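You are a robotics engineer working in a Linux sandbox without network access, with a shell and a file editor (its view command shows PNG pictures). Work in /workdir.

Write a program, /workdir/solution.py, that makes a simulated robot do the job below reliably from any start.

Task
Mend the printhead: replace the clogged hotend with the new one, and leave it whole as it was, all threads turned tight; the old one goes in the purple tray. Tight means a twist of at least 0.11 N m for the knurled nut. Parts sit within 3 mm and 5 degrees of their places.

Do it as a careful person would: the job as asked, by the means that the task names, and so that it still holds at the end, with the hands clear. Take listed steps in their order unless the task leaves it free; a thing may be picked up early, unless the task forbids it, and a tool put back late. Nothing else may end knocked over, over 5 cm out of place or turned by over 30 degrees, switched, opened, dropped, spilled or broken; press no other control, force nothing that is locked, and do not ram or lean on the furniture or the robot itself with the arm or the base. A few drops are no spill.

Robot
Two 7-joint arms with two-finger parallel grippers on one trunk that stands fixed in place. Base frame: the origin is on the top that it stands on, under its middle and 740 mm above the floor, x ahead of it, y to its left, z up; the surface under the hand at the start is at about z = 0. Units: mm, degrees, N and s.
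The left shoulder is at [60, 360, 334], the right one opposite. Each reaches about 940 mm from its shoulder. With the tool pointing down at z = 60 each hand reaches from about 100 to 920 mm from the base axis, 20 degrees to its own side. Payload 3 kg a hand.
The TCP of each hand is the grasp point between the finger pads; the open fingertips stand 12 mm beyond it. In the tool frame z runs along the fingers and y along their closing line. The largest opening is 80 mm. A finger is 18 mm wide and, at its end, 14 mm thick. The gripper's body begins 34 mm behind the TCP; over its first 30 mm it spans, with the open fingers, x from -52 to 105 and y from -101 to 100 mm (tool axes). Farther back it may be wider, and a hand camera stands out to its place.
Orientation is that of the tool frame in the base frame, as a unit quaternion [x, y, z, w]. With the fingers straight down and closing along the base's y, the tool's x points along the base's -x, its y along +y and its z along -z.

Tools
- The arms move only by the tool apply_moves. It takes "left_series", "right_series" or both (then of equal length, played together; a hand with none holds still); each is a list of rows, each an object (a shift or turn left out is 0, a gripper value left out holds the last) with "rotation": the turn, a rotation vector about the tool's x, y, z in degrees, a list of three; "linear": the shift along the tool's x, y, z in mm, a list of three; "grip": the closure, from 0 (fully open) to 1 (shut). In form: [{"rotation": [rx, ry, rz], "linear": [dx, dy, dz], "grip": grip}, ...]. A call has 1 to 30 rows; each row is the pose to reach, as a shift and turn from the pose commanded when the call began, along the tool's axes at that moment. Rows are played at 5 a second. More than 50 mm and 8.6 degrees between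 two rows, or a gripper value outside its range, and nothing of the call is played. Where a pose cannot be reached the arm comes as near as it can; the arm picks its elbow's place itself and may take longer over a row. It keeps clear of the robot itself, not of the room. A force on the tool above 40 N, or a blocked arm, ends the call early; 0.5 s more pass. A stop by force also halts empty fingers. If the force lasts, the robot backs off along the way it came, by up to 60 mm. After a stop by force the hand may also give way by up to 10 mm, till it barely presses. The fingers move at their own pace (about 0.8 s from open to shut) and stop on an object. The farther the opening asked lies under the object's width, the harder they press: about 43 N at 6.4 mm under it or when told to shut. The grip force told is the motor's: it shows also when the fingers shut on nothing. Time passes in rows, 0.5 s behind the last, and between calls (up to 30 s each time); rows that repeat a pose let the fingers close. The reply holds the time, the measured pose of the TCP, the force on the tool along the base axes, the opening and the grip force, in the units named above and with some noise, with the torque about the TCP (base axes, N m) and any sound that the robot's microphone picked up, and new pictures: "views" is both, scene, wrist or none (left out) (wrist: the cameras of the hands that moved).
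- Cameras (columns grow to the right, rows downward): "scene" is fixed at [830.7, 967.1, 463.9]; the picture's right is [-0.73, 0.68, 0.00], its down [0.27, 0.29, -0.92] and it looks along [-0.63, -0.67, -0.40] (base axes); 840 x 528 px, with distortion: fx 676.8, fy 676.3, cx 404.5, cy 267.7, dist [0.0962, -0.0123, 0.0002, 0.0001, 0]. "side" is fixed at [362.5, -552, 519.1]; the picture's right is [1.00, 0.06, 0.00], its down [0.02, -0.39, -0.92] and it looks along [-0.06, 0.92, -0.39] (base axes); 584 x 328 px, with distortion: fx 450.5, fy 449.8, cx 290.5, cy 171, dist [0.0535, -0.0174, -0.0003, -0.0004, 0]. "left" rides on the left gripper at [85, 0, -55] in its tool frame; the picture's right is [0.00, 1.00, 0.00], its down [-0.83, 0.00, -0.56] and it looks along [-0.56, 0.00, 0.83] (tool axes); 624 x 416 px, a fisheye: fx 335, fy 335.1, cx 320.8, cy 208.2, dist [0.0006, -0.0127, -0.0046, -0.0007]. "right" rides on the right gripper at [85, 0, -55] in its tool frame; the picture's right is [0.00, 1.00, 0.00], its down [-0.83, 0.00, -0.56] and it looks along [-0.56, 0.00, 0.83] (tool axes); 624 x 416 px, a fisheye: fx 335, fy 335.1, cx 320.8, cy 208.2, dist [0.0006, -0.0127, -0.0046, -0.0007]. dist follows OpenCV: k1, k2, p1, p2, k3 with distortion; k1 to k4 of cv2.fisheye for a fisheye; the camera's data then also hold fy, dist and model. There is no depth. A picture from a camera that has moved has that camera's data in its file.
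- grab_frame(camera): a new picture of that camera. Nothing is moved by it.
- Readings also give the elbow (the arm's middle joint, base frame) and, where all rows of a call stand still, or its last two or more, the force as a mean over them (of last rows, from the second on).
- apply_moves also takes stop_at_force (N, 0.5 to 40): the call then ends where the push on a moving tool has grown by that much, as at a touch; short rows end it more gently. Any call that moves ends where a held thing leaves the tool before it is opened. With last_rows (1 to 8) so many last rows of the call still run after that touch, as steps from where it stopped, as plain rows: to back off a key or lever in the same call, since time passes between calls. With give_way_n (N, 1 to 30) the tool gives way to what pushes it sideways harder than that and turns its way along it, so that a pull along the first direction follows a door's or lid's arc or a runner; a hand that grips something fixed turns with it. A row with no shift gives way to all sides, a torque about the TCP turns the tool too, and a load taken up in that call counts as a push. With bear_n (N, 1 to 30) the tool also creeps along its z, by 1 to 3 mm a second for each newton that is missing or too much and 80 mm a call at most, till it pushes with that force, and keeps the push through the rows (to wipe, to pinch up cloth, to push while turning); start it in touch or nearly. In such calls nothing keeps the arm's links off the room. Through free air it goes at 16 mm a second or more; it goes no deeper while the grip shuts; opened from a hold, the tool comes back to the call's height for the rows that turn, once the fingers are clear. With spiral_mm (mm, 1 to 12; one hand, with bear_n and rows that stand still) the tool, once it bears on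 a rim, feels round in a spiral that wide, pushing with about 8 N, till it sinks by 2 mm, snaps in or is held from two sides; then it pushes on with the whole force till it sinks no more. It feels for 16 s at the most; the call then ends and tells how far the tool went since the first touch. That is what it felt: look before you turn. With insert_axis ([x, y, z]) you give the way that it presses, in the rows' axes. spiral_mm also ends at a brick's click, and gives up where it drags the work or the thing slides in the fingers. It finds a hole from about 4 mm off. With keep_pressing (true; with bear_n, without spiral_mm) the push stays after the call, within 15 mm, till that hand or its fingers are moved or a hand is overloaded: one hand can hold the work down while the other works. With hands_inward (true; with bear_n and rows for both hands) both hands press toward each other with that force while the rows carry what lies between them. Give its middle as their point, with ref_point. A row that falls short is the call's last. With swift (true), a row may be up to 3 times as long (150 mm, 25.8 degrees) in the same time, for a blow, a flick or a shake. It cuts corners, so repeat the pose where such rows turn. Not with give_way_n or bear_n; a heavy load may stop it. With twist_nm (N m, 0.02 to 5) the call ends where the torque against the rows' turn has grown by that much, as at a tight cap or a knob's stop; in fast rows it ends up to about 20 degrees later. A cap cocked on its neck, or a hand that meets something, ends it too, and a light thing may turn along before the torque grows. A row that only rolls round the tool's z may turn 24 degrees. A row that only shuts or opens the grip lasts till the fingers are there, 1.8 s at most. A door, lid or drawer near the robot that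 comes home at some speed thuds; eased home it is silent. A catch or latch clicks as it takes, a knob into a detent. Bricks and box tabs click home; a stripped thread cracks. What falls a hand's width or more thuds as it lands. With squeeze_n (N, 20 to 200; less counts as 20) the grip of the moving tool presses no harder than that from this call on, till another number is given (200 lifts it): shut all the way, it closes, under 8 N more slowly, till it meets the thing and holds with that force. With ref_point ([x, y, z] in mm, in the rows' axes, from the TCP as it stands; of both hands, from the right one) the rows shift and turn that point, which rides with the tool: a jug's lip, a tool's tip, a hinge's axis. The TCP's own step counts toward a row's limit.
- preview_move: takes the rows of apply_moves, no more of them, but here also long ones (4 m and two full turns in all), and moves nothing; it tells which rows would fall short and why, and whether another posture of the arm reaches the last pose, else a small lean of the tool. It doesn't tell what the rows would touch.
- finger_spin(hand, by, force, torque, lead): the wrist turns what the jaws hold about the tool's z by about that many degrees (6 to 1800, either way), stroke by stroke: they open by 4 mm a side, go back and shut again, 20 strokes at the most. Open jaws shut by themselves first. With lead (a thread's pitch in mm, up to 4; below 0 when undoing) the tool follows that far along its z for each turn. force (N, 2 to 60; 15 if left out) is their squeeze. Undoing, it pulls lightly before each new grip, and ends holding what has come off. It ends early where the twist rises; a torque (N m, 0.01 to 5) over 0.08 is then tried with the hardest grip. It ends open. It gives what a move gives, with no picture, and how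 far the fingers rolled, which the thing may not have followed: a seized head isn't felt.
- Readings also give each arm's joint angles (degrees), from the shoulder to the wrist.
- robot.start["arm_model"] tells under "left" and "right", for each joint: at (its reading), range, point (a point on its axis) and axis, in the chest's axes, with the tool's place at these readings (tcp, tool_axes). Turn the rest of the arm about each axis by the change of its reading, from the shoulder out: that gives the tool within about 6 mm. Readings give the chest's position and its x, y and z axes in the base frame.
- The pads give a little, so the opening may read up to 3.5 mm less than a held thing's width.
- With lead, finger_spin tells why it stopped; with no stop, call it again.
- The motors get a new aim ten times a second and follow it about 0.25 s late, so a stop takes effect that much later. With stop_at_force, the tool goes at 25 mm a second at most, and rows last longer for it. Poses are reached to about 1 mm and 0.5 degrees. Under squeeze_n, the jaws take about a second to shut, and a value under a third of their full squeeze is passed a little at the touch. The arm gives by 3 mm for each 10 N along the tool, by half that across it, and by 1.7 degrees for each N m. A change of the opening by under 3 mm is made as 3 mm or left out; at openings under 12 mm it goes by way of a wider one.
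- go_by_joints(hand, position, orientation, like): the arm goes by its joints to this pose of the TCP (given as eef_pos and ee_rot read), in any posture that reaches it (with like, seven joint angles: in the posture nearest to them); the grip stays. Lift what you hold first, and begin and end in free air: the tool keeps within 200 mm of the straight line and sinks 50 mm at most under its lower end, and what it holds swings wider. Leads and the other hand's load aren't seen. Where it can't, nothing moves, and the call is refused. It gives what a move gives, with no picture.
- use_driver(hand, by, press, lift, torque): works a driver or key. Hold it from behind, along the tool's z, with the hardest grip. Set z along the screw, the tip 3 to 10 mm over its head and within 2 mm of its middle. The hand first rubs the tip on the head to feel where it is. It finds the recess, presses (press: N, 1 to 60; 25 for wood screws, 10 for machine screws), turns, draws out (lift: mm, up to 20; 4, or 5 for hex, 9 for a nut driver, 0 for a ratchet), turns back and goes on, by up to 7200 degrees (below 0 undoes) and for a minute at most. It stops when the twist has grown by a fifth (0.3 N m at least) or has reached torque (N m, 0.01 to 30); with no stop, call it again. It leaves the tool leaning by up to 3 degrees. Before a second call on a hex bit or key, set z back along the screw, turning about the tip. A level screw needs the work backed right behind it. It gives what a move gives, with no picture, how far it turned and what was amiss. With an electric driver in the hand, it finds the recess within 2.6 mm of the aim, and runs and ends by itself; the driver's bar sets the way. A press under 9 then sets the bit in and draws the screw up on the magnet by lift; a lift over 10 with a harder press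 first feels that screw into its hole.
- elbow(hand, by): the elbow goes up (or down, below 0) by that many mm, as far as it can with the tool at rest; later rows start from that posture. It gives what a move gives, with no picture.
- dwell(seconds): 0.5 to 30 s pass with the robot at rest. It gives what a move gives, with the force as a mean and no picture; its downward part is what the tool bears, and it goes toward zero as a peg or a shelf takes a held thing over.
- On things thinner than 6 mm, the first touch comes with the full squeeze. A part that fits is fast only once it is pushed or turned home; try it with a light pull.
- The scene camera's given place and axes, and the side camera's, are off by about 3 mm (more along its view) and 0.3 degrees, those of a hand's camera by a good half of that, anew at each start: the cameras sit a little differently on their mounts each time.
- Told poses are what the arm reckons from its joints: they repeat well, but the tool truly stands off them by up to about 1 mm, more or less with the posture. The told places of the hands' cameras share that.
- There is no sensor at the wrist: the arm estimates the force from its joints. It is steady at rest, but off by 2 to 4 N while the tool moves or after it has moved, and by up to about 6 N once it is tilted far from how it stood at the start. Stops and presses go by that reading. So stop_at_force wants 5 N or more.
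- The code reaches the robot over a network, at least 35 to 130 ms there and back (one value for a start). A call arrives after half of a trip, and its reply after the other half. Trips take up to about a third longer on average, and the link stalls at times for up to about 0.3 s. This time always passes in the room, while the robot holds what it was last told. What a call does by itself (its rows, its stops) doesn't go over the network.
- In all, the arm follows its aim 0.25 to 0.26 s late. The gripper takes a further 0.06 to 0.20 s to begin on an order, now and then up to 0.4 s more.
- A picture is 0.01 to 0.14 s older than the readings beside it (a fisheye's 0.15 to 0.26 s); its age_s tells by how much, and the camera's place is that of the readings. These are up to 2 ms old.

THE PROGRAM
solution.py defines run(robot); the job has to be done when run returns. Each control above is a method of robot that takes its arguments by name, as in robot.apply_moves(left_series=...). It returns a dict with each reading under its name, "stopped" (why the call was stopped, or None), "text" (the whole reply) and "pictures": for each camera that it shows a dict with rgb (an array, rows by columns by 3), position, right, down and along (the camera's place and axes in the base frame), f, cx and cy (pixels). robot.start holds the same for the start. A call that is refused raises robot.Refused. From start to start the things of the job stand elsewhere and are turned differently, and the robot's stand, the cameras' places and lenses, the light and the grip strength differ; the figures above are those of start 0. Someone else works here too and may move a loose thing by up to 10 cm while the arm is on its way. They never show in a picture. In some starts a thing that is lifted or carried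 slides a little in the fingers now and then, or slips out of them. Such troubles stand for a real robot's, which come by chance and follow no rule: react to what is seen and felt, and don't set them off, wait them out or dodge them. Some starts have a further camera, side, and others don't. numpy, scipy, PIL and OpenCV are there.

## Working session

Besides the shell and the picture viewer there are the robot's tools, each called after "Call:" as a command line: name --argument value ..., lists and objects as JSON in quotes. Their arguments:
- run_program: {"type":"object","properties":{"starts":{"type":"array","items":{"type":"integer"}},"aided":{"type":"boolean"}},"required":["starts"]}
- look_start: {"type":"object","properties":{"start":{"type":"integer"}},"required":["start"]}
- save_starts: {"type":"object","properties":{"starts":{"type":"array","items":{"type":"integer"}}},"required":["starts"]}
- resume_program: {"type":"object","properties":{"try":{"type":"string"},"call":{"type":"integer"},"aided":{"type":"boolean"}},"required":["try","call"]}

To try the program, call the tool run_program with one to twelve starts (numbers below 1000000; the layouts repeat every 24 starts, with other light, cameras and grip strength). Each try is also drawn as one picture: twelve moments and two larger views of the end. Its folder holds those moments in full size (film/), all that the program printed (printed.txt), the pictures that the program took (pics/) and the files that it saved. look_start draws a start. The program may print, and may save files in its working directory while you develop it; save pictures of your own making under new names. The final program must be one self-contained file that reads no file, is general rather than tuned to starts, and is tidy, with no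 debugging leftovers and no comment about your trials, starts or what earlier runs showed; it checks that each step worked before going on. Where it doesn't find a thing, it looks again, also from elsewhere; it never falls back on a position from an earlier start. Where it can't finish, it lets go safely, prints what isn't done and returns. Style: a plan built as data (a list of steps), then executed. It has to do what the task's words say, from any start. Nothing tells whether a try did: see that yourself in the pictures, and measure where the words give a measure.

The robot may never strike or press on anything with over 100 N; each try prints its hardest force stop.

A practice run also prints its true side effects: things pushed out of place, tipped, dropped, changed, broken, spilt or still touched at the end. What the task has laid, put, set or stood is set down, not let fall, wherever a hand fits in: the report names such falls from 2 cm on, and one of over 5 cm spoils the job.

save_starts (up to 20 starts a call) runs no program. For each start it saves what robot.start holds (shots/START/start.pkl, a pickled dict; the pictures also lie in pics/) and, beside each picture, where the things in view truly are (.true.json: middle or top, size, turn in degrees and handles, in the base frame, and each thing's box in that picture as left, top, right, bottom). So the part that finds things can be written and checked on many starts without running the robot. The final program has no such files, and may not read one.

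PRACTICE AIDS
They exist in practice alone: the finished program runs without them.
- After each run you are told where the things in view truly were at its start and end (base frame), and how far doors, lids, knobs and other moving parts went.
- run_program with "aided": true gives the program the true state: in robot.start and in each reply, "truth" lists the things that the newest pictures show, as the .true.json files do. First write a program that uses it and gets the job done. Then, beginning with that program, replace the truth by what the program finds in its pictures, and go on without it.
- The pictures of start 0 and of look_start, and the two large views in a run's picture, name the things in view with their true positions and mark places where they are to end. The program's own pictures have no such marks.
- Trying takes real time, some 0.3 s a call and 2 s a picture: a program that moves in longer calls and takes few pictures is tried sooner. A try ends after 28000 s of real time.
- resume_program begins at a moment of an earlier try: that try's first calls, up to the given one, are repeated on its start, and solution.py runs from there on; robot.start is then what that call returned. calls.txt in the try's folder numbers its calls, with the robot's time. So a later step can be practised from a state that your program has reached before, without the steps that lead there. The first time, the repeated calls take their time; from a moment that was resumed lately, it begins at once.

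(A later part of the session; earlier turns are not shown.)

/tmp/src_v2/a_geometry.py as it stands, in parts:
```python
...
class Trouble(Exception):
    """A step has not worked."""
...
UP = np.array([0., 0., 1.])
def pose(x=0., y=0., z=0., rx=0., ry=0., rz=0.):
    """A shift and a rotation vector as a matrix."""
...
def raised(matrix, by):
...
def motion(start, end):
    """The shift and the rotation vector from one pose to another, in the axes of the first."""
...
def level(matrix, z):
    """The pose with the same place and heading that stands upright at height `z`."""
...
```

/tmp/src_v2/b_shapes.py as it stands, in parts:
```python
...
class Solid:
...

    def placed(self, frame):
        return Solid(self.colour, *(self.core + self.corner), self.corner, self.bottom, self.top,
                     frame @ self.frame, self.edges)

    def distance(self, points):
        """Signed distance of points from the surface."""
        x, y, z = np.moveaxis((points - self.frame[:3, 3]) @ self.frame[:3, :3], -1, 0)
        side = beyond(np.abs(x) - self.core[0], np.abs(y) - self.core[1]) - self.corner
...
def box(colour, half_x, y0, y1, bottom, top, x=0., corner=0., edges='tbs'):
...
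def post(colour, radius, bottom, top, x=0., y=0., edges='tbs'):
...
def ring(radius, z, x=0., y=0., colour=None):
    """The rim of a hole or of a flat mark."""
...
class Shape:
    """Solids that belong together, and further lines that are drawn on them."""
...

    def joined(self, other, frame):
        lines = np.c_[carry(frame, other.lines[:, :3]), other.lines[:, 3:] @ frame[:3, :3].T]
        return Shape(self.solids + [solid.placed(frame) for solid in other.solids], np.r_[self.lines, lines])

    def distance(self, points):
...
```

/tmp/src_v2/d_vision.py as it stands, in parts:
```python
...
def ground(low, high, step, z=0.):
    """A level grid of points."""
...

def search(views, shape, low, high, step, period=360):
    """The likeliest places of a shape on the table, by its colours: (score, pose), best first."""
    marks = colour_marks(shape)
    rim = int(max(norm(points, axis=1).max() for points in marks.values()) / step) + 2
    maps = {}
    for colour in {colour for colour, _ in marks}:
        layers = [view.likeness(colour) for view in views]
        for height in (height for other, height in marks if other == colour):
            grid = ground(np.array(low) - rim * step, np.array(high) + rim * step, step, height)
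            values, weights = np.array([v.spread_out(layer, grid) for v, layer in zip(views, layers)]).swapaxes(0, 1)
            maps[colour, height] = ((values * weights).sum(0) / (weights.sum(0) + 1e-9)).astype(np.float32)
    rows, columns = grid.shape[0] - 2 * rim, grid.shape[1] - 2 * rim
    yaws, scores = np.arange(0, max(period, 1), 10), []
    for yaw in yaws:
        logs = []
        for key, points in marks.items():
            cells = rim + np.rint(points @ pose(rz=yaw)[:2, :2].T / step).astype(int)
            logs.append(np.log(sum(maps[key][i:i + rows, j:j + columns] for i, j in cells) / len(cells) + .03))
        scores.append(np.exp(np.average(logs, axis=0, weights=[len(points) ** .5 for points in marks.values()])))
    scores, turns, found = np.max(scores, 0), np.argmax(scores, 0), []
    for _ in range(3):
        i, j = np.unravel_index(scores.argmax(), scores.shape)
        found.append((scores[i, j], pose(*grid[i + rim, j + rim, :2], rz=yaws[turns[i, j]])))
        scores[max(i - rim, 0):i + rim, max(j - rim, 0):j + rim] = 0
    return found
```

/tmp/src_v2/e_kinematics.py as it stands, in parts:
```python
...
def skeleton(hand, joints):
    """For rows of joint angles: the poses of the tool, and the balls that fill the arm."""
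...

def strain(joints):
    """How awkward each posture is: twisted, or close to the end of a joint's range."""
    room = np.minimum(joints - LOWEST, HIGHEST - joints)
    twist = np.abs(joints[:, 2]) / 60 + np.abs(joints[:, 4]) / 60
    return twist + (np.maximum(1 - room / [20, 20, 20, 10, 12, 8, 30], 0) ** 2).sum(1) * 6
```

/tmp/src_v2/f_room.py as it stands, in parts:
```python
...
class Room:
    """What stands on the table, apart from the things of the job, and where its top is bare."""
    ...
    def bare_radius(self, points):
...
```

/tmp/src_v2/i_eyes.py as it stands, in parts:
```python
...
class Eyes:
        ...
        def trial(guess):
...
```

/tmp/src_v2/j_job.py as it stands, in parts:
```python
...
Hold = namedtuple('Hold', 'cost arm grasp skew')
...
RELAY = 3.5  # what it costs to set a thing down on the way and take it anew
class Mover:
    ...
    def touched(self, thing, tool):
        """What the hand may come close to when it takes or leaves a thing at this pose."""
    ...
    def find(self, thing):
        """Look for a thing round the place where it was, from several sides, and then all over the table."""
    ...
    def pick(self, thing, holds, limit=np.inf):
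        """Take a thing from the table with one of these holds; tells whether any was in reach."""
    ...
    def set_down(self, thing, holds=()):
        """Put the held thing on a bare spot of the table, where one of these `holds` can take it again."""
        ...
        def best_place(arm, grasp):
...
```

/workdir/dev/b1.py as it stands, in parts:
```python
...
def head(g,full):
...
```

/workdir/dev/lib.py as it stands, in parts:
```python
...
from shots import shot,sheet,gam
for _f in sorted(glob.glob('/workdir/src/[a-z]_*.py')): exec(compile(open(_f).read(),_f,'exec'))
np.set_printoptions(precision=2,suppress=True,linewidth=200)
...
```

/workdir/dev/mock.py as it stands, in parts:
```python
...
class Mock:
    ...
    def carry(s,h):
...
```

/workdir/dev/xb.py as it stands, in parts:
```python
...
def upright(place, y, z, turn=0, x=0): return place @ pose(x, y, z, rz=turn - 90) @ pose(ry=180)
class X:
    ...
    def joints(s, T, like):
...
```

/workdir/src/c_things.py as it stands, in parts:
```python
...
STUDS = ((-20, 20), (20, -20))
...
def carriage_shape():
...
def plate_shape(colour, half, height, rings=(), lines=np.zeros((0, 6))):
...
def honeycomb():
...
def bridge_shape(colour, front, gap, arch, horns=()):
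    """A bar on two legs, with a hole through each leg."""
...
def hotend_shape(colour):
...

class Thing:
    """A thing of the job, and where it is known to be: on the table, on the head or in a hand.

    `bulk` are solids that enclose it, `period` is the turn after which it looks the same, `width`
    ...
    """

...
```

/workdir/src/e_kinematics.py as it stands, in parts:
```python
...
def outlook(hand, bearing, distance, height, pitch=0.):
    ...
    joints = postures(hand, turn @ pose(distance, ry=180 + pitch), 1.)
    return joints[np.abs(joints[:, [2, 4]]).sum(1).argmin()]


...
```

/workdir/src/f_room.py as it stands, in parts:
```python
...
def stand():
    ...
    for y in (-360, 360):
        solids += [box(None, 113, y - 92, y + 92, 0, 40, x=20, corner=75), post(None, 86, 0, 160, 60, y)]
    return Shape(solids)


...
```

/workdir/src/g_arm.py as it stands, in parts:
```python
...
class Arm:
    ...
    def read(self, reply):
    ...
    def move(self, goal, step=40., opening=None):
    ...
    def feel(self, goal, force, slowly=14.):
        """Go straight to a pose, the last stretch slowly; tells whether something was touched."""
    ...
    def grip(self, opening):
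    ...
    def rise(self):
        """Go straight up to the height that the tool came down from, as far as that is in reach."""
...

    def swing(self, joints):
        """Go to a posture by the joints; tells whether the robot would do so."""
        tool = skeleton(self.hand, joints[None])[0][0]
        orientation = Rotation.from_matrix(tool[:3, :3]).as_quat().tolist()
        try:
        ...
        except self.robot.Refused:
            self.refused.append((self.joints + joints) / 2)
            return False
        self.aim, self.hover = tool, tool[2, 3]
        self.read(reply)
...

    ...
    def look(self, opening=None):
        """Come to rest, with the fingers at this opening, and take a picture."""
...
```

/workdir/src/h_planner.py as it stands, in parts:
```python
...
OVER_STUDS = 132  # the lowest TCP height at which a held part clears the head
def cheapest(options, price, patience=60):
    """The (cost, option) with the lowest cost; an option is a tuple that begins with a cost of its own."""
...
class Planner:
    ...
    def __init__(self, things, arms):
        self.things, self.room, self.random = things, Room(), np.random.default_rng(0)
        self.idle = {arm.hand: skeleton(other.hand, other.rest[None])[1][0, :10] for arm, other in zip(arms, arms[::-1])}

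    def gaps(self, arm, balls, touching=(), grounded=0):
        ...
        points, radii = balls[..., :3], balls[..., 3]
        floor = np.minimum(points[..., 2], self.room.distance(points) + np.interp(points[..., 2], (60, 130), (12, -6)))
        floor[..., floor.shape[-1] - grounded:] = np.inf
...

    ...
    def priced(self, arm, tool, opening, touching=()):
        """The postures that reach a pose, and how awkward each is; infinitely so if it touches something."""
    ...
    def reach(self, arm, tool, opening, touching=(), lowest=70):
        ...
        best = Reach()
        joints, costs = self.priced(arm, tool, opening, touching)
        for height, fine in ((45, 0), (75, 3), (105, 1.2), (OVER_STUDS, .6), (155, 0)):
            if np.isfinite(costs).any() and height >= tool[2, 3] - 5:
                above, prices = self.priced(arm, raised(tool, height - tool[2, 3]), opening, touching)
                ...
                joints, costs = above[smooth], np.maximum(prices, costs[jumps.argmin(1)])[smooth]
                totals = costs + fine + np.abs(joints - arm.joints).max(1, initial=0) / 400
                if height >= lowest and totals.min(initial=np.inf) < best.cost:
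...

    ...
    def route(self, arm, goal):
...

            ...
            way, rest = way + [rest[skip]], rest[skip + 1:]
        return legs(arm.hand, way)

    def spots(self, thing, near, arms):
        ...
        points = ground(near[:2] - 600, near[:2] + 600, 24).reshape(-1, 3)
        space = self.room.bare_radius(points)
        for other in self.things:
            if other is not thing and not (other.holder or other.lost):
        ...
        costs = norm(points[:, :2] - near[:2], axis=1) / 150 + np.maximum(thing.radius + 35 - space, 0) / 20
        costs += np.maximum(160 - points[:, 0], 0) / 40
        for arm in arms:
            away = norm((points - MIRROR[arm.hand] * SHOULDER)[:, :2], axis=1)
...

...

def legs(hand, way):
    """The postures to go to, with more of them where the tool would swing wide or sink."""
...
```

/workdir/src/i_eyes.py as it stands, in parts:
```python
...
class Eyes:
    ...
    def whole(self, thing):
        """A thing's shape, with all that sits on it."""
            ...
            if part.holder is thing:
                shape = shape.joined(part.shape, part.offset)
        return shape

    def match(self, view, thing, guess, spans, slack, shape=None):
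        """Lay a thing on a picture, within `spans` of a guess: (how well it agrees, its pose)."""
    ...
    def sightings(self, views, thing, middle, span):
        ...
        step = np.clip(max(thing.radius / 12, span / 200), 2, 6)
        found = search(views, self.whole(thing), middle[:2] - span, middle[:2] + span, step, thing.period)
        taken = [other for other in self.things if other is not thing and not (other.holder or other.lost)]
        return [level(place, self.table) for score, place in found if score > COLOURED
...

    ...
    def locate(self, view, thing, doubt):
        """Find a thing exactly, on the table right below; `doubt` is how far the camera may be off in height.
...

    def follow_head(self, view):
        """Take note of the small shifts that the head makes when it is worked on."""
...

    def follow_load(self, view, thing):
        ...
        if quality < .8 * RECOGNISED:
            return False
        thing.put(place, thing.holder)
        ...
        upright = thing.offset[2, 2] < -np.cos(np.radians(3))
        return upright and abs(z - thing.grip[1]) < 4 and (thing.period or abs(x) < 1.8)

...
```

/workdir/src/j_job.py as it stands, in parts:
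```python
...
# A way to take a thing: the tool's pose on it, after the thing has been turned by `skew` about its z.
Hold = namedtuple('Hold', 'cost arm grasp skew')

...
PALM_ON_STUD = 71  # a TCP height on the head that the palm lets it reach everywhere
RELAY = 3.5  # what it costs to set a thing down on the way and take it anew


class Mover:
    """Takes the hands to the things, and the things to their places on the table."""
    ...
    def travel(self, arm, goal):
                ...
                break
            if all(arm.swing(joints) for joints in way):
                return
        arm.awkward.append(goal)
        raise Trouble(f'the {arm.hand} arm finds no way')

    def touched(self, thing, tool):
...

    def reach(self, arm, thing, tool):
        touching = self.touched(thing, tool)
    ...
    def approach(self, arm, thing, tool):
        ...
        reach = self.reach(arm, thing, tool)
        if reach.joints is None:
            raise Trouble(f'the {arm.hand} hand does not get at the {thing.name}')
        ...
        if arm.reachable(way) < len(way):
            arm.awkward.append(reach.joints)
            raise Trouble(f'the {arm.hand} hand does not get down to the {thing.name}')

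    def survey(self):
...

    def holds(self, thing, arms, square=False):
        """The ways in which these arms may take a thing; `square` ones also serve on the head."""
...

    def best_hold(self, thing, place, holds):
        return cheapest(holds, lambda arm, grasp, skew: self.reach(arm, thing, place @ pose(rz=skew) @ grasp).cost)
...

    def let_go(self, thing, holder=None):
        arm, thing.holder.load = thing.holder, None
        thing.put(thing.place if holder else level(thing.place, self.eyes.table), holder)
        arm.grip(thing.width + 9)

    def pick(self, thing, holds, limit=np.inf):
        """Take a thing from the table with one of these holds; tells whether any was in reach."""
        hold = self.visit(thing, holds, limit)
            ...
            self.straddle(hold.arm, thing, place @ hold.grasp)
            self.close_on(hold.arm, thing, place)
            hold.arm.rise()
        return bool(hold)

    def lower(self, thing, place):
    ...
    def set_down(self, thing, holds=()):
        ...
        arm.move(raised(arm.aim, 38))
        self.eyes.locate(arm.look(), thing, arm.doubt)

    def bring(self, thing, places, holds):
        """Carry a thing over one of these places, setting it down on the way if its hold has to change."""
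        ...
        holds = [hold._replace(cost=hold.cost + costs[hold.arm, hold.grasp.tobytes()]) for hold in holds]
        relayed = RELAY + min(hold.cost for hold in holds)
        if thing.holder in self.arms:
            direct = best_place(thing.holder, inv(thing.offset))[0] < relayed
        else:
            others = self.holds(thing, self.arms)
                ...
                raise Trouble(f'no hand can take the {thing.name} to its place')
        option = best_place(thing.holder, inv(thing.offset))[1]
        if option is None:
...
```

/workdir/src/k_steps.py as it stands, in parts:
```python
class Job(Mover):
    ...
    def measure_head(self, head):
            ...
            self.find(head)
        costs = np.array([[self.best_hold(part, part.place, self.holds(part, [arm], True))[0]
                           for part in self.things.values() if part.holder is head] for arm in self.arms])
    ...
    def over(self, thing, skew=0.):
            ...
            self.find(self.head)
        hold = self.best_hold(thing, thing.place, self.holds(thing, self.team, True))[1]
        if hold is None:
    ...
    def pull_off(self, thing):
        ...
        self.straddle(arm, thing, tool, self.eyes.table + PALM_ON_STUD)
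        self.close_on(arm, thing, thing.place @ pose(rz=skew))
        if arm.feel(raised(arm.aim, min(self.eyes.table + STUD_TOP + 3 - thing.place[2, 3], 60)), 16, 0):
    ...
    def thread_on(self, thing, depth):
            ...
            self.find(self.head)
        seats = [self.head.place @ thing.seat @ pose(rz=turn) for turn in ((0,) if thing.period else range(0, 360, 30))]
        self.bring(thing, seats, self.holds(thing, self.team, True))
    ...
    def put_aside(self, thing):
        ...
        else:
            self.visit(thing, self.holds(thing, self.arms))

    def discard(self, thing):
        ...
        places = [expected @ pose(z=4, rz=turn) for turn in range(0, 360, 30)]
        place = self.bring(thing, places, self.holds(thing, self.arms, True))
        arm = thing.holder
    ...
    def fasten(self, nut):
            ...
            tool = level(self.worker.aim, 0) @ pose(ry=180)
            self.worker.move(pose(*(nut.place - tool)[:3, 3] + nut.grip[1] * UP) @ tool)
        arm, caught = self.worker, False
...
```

```bash
cd /workdir; cp -r src /tmp/src_v3; python3 - <<'E'
import re
def sub(f,a,b,n=1):
    p='/workdir/src/'+f; s=open(p).read(); assert s.count(a)>=1,(f,a); assert n==0 or s.count(a)==n,(f,a,s.count(a)); open(p,'w').write(s.replace(a,b))
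s=open('/workdir/src/c_things.py').read()
i=s.index('class Thing:')
s=s[:i]+'''# A way in which a thing can lie. `bulk` encloses it, `period` is the turn after which it looks the
# same, and `grips` are where the fingers can close on it: (turn about z, y of the middle, width).
Side = namedtuple('Side', 'shape bulk period grips')


def tipped(upright, angle, period, spin=0., grips=()):
    """The side that a thing lies on after a turn by `spin` about its z and then by `angle` about x."""
    solid = upright.bulk.solids[0]
    middle = carry(solid.frame, [0, 0, solid.top / 2])
    turn = pose(rx=90 * round(angle / 90)) @ pose(rz=spin)
    x, y, z = np.abs(turn[:3, :3] @ [*solid.core + solid.corner, solid.top / 2])
    shape = upright.shape.placed(pose(z=z, rx=angle) @ pose(rz=spin) @ pose(*-middle))
    return Side(shape, Shape([box(None, x, -y, y, 0, 2 * z)]), period, [*grips, (0, 0, 2 * x)])


class Thing:
    """A thing of the job, and where it is known to be: on the table, on the head or in a hand.

    `seat` is its pose on the head, `grip_height` that of the TCP when it is taken from there or
    brought there, and `tips` describe the other sides that it can lie on after a fall.
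    """

    def __init__(self, name, shape, bulk, period, grips=(), tips=(), grip_height=14., seat=None):
        self.name, self.grip_height, self.seat = name, grip_height, seat
        self.upright = Side(shape, Shape(bulk), period, grips)
        self.sides = [self.upright] + [tipped(self.upright, *tip) for tip in tips]
        self.radius = max(norm(carry(s.frame, np.c_[s.rim, 0 * s.rim[:, 0]]), axis=1).max() for s in bulk)
        self.holder = self.offset = None
        self.lost, self.fallen = True, False
        self.lay(self.upright)

    def lay(self, side):
        self.side, (self.shape, self.bulk, self.period, self.grips) = side, side
        self.width, self.height = side.grips[0][2] if side.grips else 0, side.bulk.solids[0].top

    @property
    def place(self):
        return self.holder.place @ self.offset if self.holder else self.offset

    def put(self, place, holder=None):
        self.holder, self.offset, self.lost = holder, inv(holder.place) @ place if holder else place, False

    def lose(self):
        """Take note that the thing has to be looked for, round the place where it was."""
        self.put(level(self.place, 0))
        self.lost, self.fallen = True, bool(self.grips)

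    def grasp(self, turn=0., y=0., lean=0., tilt=0.):
        """A deep grasp on the table, in the thing's frame; at turn 0 the camera is on its +y side.

        The hand leans about the fingers' closing line, away from the camera, and tilts along it.
        """
        tool = pose(0, y, self.height / 2, rz=turn - 90) @ pose(rx=tilt) @ pose(ry=180 + lean) @ pose(z=-5)
        tips = carry(tool, [(x, side * (self.width / 2 + 16), 12) for x in (-9, 9) for side in (-1, 1)])
        return raised(tool, max(1.5 - tips[:, 2].min(), 0))

    def square_grasp(self, turn):
        """The upright grasp that also serves on the head."""
        return pose(0, self.grips[0][1], self.grip_height, rz=turn - 90) @ pose(ry=180)

    def distance(self, points):
        return self.bulk.distance(carry(inv(self.place), points))


def plate(name, shape, half, height, period, seat):
    return Thing(name, shape, [box(None, half, -half, half, 0, height)], period,
                 [(turn, 0, 2 * half) for turn in (0, 90)], [(90, 360), (180, period)], seat=pose(z=seat))


def hotend(name, colour):
    grips = [(0, 0, 22), (0, 8, 22), (0, -23, 19)]
    tips = [(97, 360, spin, [(90, 0, 22)]) for spin in (90, -90)]
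    return Thing(name, hotend_shape(colour), [box(None, 11, -35, 28, 0, 22)], 360, grips, tips, 21.5, pose(0, .4, 34))


def knurled_nut(name, stud):
    shape = Shape([post('brass', 8.65, 3, 11.85), post('brass', 5, 0, 3, edges='b'), ring(2.15, 11.85), ring(2.15, 0)])
    return Thing(name, shape, [post(None, 9, 0, 12)], 0, [(0, 0, 18)], [(90, 360), (180, 0)], seat=pose(*stud, 92))


def make_things():
    clamp = bridge_shape('blue', -6, 9, 8.25)
    duct = bridge_shape('orange', -16, 11.7, 11.6, ((25.5, -16), (15.7, -23.8), (7.3, -23.8), (11.7, -16)))
    shroud = plate_shape('green', 26.45, 9.5, [ring(19, 9.5, colour='wood')])
    fan = plate_shape('black', 24.85, 14.65, [ring(23.5, 14.65), ring(9.1, 14.6, colour='brass')])
    things = [
        Thing('carriage', carriage_shape(),
              [box(None, 58, -54, 102, 0, 13), box(None, 31, -45, 92, 0, 67), box(None, 29, -29, 29, 0, 104)], 360),
        Thing('tray', Shape([box('purple', 70, -55, 55, 0, 27, corner=12, edges='t')]),
              [box(None, 70, -55, 55, 0, 28, corner=12)], 180),
        hotend('new hotend', 'red'),
        hotend('old hotend', 'black'),
        Thing('clamp', clamp, [box(None, 26, -6, 6, 0, 14)], 180, [(0, 0, 52), (90, 0, 12)],
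              [(90, 360), (180, 180)], 17.5, pose(0, 20, 45)),
        Thing('duct', duct, [box(None, 26, -24, 6, 0, 14)], 360, [(0, -3, 52)],
              [(90, 360, 180), (180, 360, 180)], 17.5, pose(0, -20, 45)),
        plate('shroud', shroud, 26.5, 10, 90, 59),
        plate('fan', fan, 25, 15, 90, 69),
        plate('grille', plate_shape('pale', 25, 7.9, lines=honeycomb()), 25, 8, 180, 84),
        knurled_nut('rear nut', STUDS[0]),
        knurled_nut('front nut', STUDS[1]),
    ]
    return {thing.name: thing for thing in things}


'''
open('/workdir/src/c_things.py','w').write(s)
sub('b_shapes.py','''    def joined(self, other, frame):
        lines = np.c_[carry(frame, other.lines[:, :3]), other.lines[:, 3:] @ frame[:3, :3].T]
        return Shape(self.solids + [solid.placed(frame) for solid in other.solids], np.r_[self.lines, lines])
''','''    def placed(self, frame):
        lines = np.c_[carry(frame, self.lines[:, :3]), self.lines[:, 3:] @ frame[:3, :3].T]
        return Shape([solid.placed(frame) for solid in self.solids], lines)

    def joined(self, other):
        return Shape(self.solids + other.solids, np.r_[self.lines, other.lines])
''')
sub('i_eyes.py','shape.joined(part.shape, part.offset)','shape.joined(part.shape.placed(part.offset))')
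sub('i_eyes.py','abs(z - thing.grip[1])','abs(z - thing.grip_height)')
sub('k_steps.py','nut.grip[1] * UP','nut.grip_height * UP')
sub('f_room.py','''        solids += [box(None, 113, y - 92, y + 92, 0, 40, x=20, corner=75), post(None, 86, 0, 160, 60, y)]
''','''        solids += [box(None, 113, y - 92, y + 92, 0, 40, x=20, corner=75), post(None, 82, 0, 230, 60, y),
                   post(None, 97, 70, 150, 60, y)]
''')
sub('e_kinematics.py',"joints[np.abs(joints[:, [2, 4]]).sum(1).argmin()]","joints[(joints ** 2 @ [.5, 0, 1, 0, 1, 0, 0]).argmin()]")
sub('h_planner.py',"np.interp(points[..., 2], (60, 130), (12, -6))","np.interp(points[..., 2], (50, 100), (2, -6))")
E
sed -n 1,5p src/j_job.py | head -3; grep -n "ring(" src/b_shapes.py
```

```text
# ------------------------------------------------------------------------------------- the job

# A way to take a thing: the tool's pose on it, after the thing has been turned by `skew` about its z.
69:def ring(radius, z, x=0., y=0., colour=None):
```

```bash
cd /workdir; cat > dev/ed.py <<'E'
def sub(f,a,b,n=1):
    p='/workdir/src/'+f; s=open(p).read(); assert s.count(a)>=1,(f,a); assert n==0 or s.count(a)==n,(f,a,s.count(a)); open(p,'w').write(s.replace(a,b))
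def cut(f,a,b,new):
    """replace from the start of a up to (not including) b"""
    p='/workdir/src/'+f; s=open(p).read(); assert s.count(a)==1,(f,a,s.count(a)); i=s.index(a); j=s.index(b,i+1) if b else len(s); open(p,'w').write(s[:i]+new+s[j:])
E
cd dev; python3 - <<'E'
from ed import *
# ---- vision: scores split from search
cut('d_vision.py','def search(','    marks = colour_marks','''def colour_scores(views, shape, middle, span, step, period):
    """How well a shape's colours show round a point: the places, the headings, and a score for each pair."""
    low, high = middle[:2] - span, middle[:2] + span
''')
cut('d_vision.py','    scores, turns, found = ',None,'''    return grid[rim:-rim, rim:-rim], yaws, np.array(scores)


def search(views, shape, middle, span, step, period):
    """The likeliest places of a shape on the table, by its colours: (score, pose), best first."""
    places, yaws, scores = colour_scores(views, shape, middle, span, step, period)
    scores, turns, found = scores.max(0), scores.argmax(0), []
    for _ in range(3):
        best = np.unravel_index(scores.argmax(), scores.shape)
        found.append((scores[best], pose(*places[best], rz=yaws[turns[best]])))
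        scores[norm(places - places[best], axis=2) < 40] = 0
    return found


''')
sub('d_vision.py','ground(np.array(low) - rim * step, np.array(high) + rim * step, step, height)','ground(low - rim * step, high + rim * step, step, height)')
sub('i_eyes.py','''        found = search(views, self.whole(thing), middle[:2] - span, middle[:2] + span, step, thing.period)
''','''        sides = thing.sides if thing.fallen else [thing.side._replace(shape=self.whole(thing))]
        found = [lead for side in sides for lead in search(views, side.shape, middle, span, step, side.period)]
        found.sort(key=lambda lead: -lead[0])
''')
sub('i_eyes.py','''    def follow_head(self, view):''','''    def identify(self, view, thing, doubt):
        """See which side a fallen thing lies on, and where exactly."""
        middle, trials = thing.place[:3, 3], []
        for side in thing.sides:
            thing.lay(side)
            places, yaws, scores = colour_scores([view], side.shape, middle, 36, 2, side.period)
            for yaw, layer in zip(yaws, scores):
                guess = pose(*places.reshape(-1, 3)[layer.argmax(), :2], self.table, rz=yaw)
                trials.append((*self.match(view, thing, guess, (6, 6, 0, 0, 0, 6), (2, 2, doubt, 0, 0, 2)), side))
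        _, place, side = max(trials, key=lambda trial: trial[0])
        thing.lay(side)
        thing.put(place)
        thing.fallen = False
        self.locate(view, thing, doubt)

    def follow_head(self, view):''')
# ---- arm: swing in legs
cut('g_arm.py','    def swing(self, joints):','        orientation =','''    def swing(self, goal):
        """Take the joints straight to a posture, in as many legs as the robot wants; tells whether it got there."""
        for _ in range(8):
            legs = [goal] + [self.joints + share * (goal - self.joints) for share in (.7, .5, .35, .2)]
            legs = [leg for leg in legs if leg is goal or np.abs(leg - self.joints).max() > 12]
            reached = next((leg for leg in legs if direct(self.hand, self.joints, leg) and self.go(leg)), None)
            if reached is None or reached is goal:
                break
        if reached is not goal:
            self.refused.append((self.joints + goal) / 2)
        return reached is goal

    def go(self, joints):
        """Go to a posture by the joints; tells whether the robot would do so."""
        tool = skeleton(self.hand, joints[None])[0][0]
''')
sub('g_arm.py','''            self.refused.append((self.joints + joints) / 2)
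            return False''','''            return False''')
cut('h_planner.py','def legs(hand, way):',None,'')
sub('h_planner.py','return legs(arm.hand, way)','return way[1:]')
sub('e_kinematics.py','def strain(joints):','''def direct(hand, start, end):
    """Whether the tool keeps near the straight line while the joints go from one posture to another."""
    path = skeleton(hand, np.linspace(start, end, 15))[0][:, :3, 3]
    wide = norm(path - np.linspace(path[0], path[-1], 15), axis=1).max()
    return wide < 160 and path[:, 2].min() > path[[0, -1], 2].min() - 38


def strain(joints):''')
sub('h_planner.py',"self.things, self.room, self.random = things, Room(), np.random.default_rng(0)","self.things, self.room, self.random = things, Room(), np.random.default_rng(0)\n        self.blocked = []  # poses that the tool did not get to")
sub('h_planner.py','''        joints, costs = self.priced(arm, tool, opening, touching)
        for height''','''        joints, costs = self.priced(arm, tool, opening, touching)
        failures = sum(norm(motion(tool, tried)) < 10 for tried in self.blocked)
        for height''')
sub('h_planner.py',"totals = costs + fine + np.abs","totals = costs + fine + 3 * failures + np.abs")
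sub('h_planner.py','''        space = self.room.bare_radius(points)
''','''        space = bare = self.room.bare_radius(points)
''')
sub('h_planner.py',"        costs += np.maximum(160 - points[:, 0], 0) / 40\n","        costs += np.maximum(160 - points[:, 0], 0) / 40 + np.maximum(100 - bare, 0) / 50\n")
# ---- mover
sub('j_job.py',"Hold = namedtuple('Hold', 'cost arm grasp skew')","Hold = namedtuple('Hold', 'cost arm grasp skew width')")
sub('j_job.py',"RELAY = 3.5","LEANS = (0, -10, 10, -20, 20, -35, 35, 50)\nRELAY = 3.5")
sub('j_job.py','''            if all(arm.swing(joints) for joints in way):
                return
''','''            if all(arm.swing(joints) for joints in way):
                return
            if np.abs(arm.joints - goal).max() < 20:
                break
''')
sub('j_job.py','''            arm.awkward.append(reach.joints)
''','''            arm.awkward.append(reach.joints)
            self.planner.blocked.append(tool)
''')
cut('j_job.py','    def holds(self, thing, arms, square=False):','    def best_hold','''    def holds(self, thing, leans=LEANS, tilts=(0, -14, 14)):
        """The ways in which a thing may be taken from the table; long things turn into line between the fingers."""
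        turns, skews = (0, 180), (0, -20, 20, -40, 40) if thing.radius > 2 * thing.height + thing.width / 2 - 20 else (0,)
        if not thing.period:
            turns, skews = (0,), range(0, 360, 30)
        holds = []
        for number, (turn, y, width) in enumerate(thing.grips):
            for about, lean, tilt in itertools.product(turns, leans, tilts):
                grasp = thing.grasp(turn + about, y, lean, tilt)
                cost = number / 2 + about / 200 + (abs(lean) + abs(tilt)) / 10
                holds += [Hold(cost + abs(skew) * (thing.period > 0) / 10, arm, grasp, skew, width)
                          for arm in self.arms for skew in skews]
        return holds

    def square_holds(self, thing, arms):
        """The ways in which these arms may hold a thing for the work on the head."""
        turns, skews = ((0, 180), (0,)) if thing.period else ((0,), range(0, 360, 30))
        return [Hold(turn / 200, arm, thing.square_grasp(turn), skew, thing.width)
                for arm, turn, skew in itertools.product(arms, turns, skews)]

''')
sub('j_job.py',"turns, skews = (0, 180), (0, -20, 20, -40, 40) if thing.radius > 2 * thing.height + thing.width / 2 - 20 else (0,)","turns, skews = (0, 180), (0, -20, 20, -40, 40) if 'hotend' in thing.name else (0,)")
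cut('j_job.py','    def best_hold','    def let_go','''    def hold_cost(self, thing, place, hold):
        return self.reach(hold.arm, thing, place @ pose(rz=hold.skew) @ hold.grasp, opening_for(thing, hold)).cost

    def best_hold(self, thing, place, holds):
        return cheapest(holds, lambda *way: self.hold_cost(thing, place, Hold(0, *way)))

    def hover(self, thing, hold):
        """Bring the open hand close over a thing on the table, and take a picture."""
        tool = thing.place @ pose(rz=hold.skew) @ hold.grasp
        self.approach(hold.arm, thing, tool, opening_for(thing, hold))
        hold.arm.move(raised(tool, max(52 - tool[2, 3], 38)), opening=opening_for(thing, hold))
        return hold.arm.look()

    def examine(self, thing):
        """Find a thing that is lost, and see which side it lies on if it may have fallen."""
        if thing.lost:
            self.find(thing)
        if thing.fallen:
            holds = [Hold(abs(lean) / 10 + arm.doubt, arm, raised(thing.grasp(turn, 0, lean), 20), 0, 50)
                     for arm in self.arms for turn in range(0, 360, 30) for lean in LEANS]
            hold = self.best_hold(thing, thing.place, holds)[1]
            if hold is None:
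                raise Trouble(f'no hand gets at the {thing.name}')
            self.eyes.identify(self.hover(thing, hold), thing, hold.arm.doubt)

    def visit(self, thing, holds, limit=np.inf):
        """See exactly where a thing lies, from a hand that can take it; returns the hold, if any is in reach."""
        for _ in range(4):
            expected = thing.place
            cost, hold = self.best_hold(thing, expected, holds)
            if cost >= limit:
                return None
            self.eyes.locate(self.hover(thing, hold), thing, hold.arm.doubt)
            shift = np.abs(motion(expected, thing.place)).max()
            if shift < 4 or shift < 12 and self.hold_cost(thing, thing.place, hold) < cost + 1:
                return hold
        raise Trouble(f'the {thing.name} does not keep still')

    def straddle(self, arm, thing, tool, lowest=0.):
        """Go down with the open fingers on both sides of a thing, at least to `lowest` if not to the pose."""
        arm.move(raised(tool, arm.aim[2, 3] - tool[2, 3]))
        if arm.feel(tool, 9) and arm.aim[2, 3] > max(tool[2, 3] + 3, lowest):
            self.planner.blocked.append(tool)
            raise Trouble(f'the fingers do not get round the {thing.name}')

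    def close_on(self, arm, thing, place, width):
        """Grip a thing, which thereby comes to lie at `place`."""
        arm.grip(width - (4 if thing.period else 3))
        if arm.squeeze < 6 or abs(arm.opening - width + 1) > 3:
            arm.grip(width + 10)
            self.planner.blocked.append(arm.aim)
            raise Trouble(f'the fingers have not got the {thing.name}')
        thing.put(place, arm)
        arm.load = thing

''')
sub('j_job.py',"        arm.grip(thing.width + 9)\n","        arm.grip(arm.opening + 10)\n")
sub('j_job.py','''            self.close_on(hold.arm, thing, place)
            hold.arm.rise()
        return bool(hold)
''','''            self.close_on(hold.arm, thing, place, hold.width)
            hold.arm.rise()
        return hold

    def take(self, thing, holds):
        """Get a thing into a hand with one of these holds, moving it to a better place first if that pays."""
        if thing.holder not in self.arms:
            others = self.holds(thing)
            relayed = RELAY + min(hold.cost for hold in holds) + self.best_hold(thing, thing.place, others)[0]
            hold = self.pick(thing, holds, relayed)
            if hold:
                return hold
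            if not self.pick(thing, others):
                raise Trouble(f'no hand gets at the {thing.name}')
        self.set_down(thing, holds)
        hold = self.pick(thing, holds)
        if not hold:
            raise Trouble(f'no hand can take the {thing.name} the right way')
        return hold
''')
sub('j_job.py','''with one of these holds; tells whether any was in reach."""''','''with one of these holds; returns it, if any was in reach."""''')
cut('j_job.py','''        relayed = RELAY + min(hold.cost for hold in holds)
        if thing.holder''','        option = best_place(thing.holder, inv(thing.offset))[1]','''        relayed = RELAY + min(hold.cost for hold in holds)
        if thing.holder not in self.arms or best_place(thing.holder, inv(thing.offset))[0] >= relayed:
            self.take(thing, holds)
''')
sub('j_job.py','''    def bring(self''','''    def tip_back(self, thing):
        """Give a thing a quarter turn: take it with the hand leaning one way, and leave it leaning the other."""
        def grasps():
            more = 10 * (thing.height > 40)
            return [[thing.grasp(turn, 0, lean) for lean in (55 + more, -25 - more)[::way]]
                    for turn, way in ((0, 1), (180, -1))]

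        hold = self.take(thing, [Hold(0, arm, grasp, skew, thing.grips[-1][2]) for grasp, _ in grasps()
                                 for arm in self.arms for skew in range(0, 360, thing.period or 30)])
        way = [np.allclose(grasp, hold.grasp) for grasp, _ in grasps()].index(True)
        thing.lay(tipped(thing.side, -90, 360))
        thing.offset, thing.fallen = inv(grasps()[way][1]), True
        self.set_down(thing)

    def stand_up(self, thing):
        """See to it that a thing is at hand and, if it lies on the table, the right way up."""
        for _ in range(4):
            if thing.fallen and thing.holder:
                self.set_down(thing)
            self.examine(thing)
            if thing.side is thing.upright:
                return
            if thing.holder:
                self.set_down(thing)
            self.tip_back(thing)
        raise Trouble(f'the {thing.name} does not stand up')

    def bring(self''')
sub('j_job.py','''        self.eyes.locate(arm.look(), thing, arm.doubt)

    def tip_back''','''        if not thing.fallen:
            self.eyes.locate(arm.look(), thing, arm.doubt)

    def tip_back''')
cut('j_job.py','    def reach(self, arm, thing, tool):','        if reach.joints is None','''    def reach(self, arm, thing, tool, opening=None):
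        touching = self.touched(thing, tool)
        opening = opening or (arm.opening if arm.load else thing.width) + 12
        return self.planner.reach(arm, tool, opening, touching, OVER_STUDS if self.head in touching else 70)

    def approach(self, arm, thing, tool, opening=None):
        """Bring a hand over the pose at which it is to take or leave a thing."""
        above = raised(tool, arm.aim[2, 3] - tool[2, 3])
        reach = self.reach(arm, thing, tool, opening)
''')
sub('j_job.py','''class Mover:''','''def opening_for(thing, hold):
    return min(hold.width + 14 + abs(hold.skew) * (thing.period > 0 and abs(hold.skew) < 90) / 2, 80)


class Mover:''')
# ---- steps
sub('k_steps.py','self.holds(part, [arm], True)','self.square_holds(part, [arm])')
sub('k_steps.py','self.holds(thing, self.team, True)','self.square_holds(thing, self.team)',2)
sub('k_steps.py','thing.place @ pose(rz=skew))','thing.place @ pose(rz=skew), thing.width)')
sub('k_steps.py','''            self.visit(thing, self.holds(thing, self.arms))''','''            self.examine(thing)''')
sub('k_steps.py','''        place = self.bring(thing, places, self.holds(thing, self.arms, True))''','''        self.examine(thing)
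        place = self.bring(thing, places, self.holds(thing, (0,), (0,)))''')
sub('k_steps.py','''        seats = [self.head''','''        self.stand_up(thing)
        seats = [self.head''')
E
grep -n "def find" -A16 ../src/j_job.py | head -5
```

```text
79:    def find(self, thing):
80-        """Look for a thing round the place where it was, from several sides, and then all over the table."""
81-        middle, views = thing.place[:3, 3], []
82-        options = [(cost + arm.doubt, arm, joints) for arm in self.arms if not arm.load
83-                   for cost, joints in self.planner.viewpoints(arm, middle)]
```

```bash
cd /workdir; ls; ls src dev; wc -l src/*; cat dev/build.sh
```

```text
__pycache__
dev
pics
runs
shots
solution.py
src
start0
dev:
all.sh
b1.py
b2.py
b3.py
base.py
bg.sh
build.sh
c1.py
c2.py
c3.py
c4.py
c5.py
c6.py
cal.py
cam.py
e1.py
e10.py
e2.py
e3.py
e4.py
e5.py
e6.py
e7.py
e8.py
e9.py
ed.py
fit0.py
g1.py
g2.py
harness.py
k1.py
k2.py
kin.py
l1.py
l2.py
l3.py
lay.py
lg.py
lib.py
m1.py
mk.sh
mock.py
mont.py
p1.py
p2.py
p3.py
p4.py
r1.py
r2.py
r3.py
r4.py
r5.py
rect.py
s1.py
s2.py
shots.py
t1.py
t2.py
t3.py
t4.py
v1.py
v2.py
v3.py
v4.py
v5.py
v6.py
v7.py
w1.py
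w2.py
w3.py
w4.py
x1.py
x2.py
x3.py
xb.py

src:
a_geometry.py
b_shapes.py
c_things.py
d_vision.py
e_kinematics.py
f_room.py
g_arm.py
h_planner.py
i_eyes.py
j_job.py
k_steps.py
   79 src/a_geometry.py
  109 src/b_shapes.py
  153 src/c_things.py
  243 src/d_vision.py
  103 src/e_kinematics.py
   82 src/f_room.py
  118 src/g_arm.py
  156 src/h_planner.py
  149 src/i_eyes.py
  275 src/j_job.py
  334 src/k_steps.py
 1801 total
#!/bin/bash
# build.sh            -> final program;  build.sh 'python settings' -> with harness
cd /workdir; cat src/[a-z]_*.py > solution.py
if [ -n "$1" ]; then cat dev/harness.py >> solution.py; printf '%s\n' "$1" >> solution.py; fi
python3 -c "import ast;ast.parse(open('/workdir/solution.py').read())" && wc -l solution.py
```

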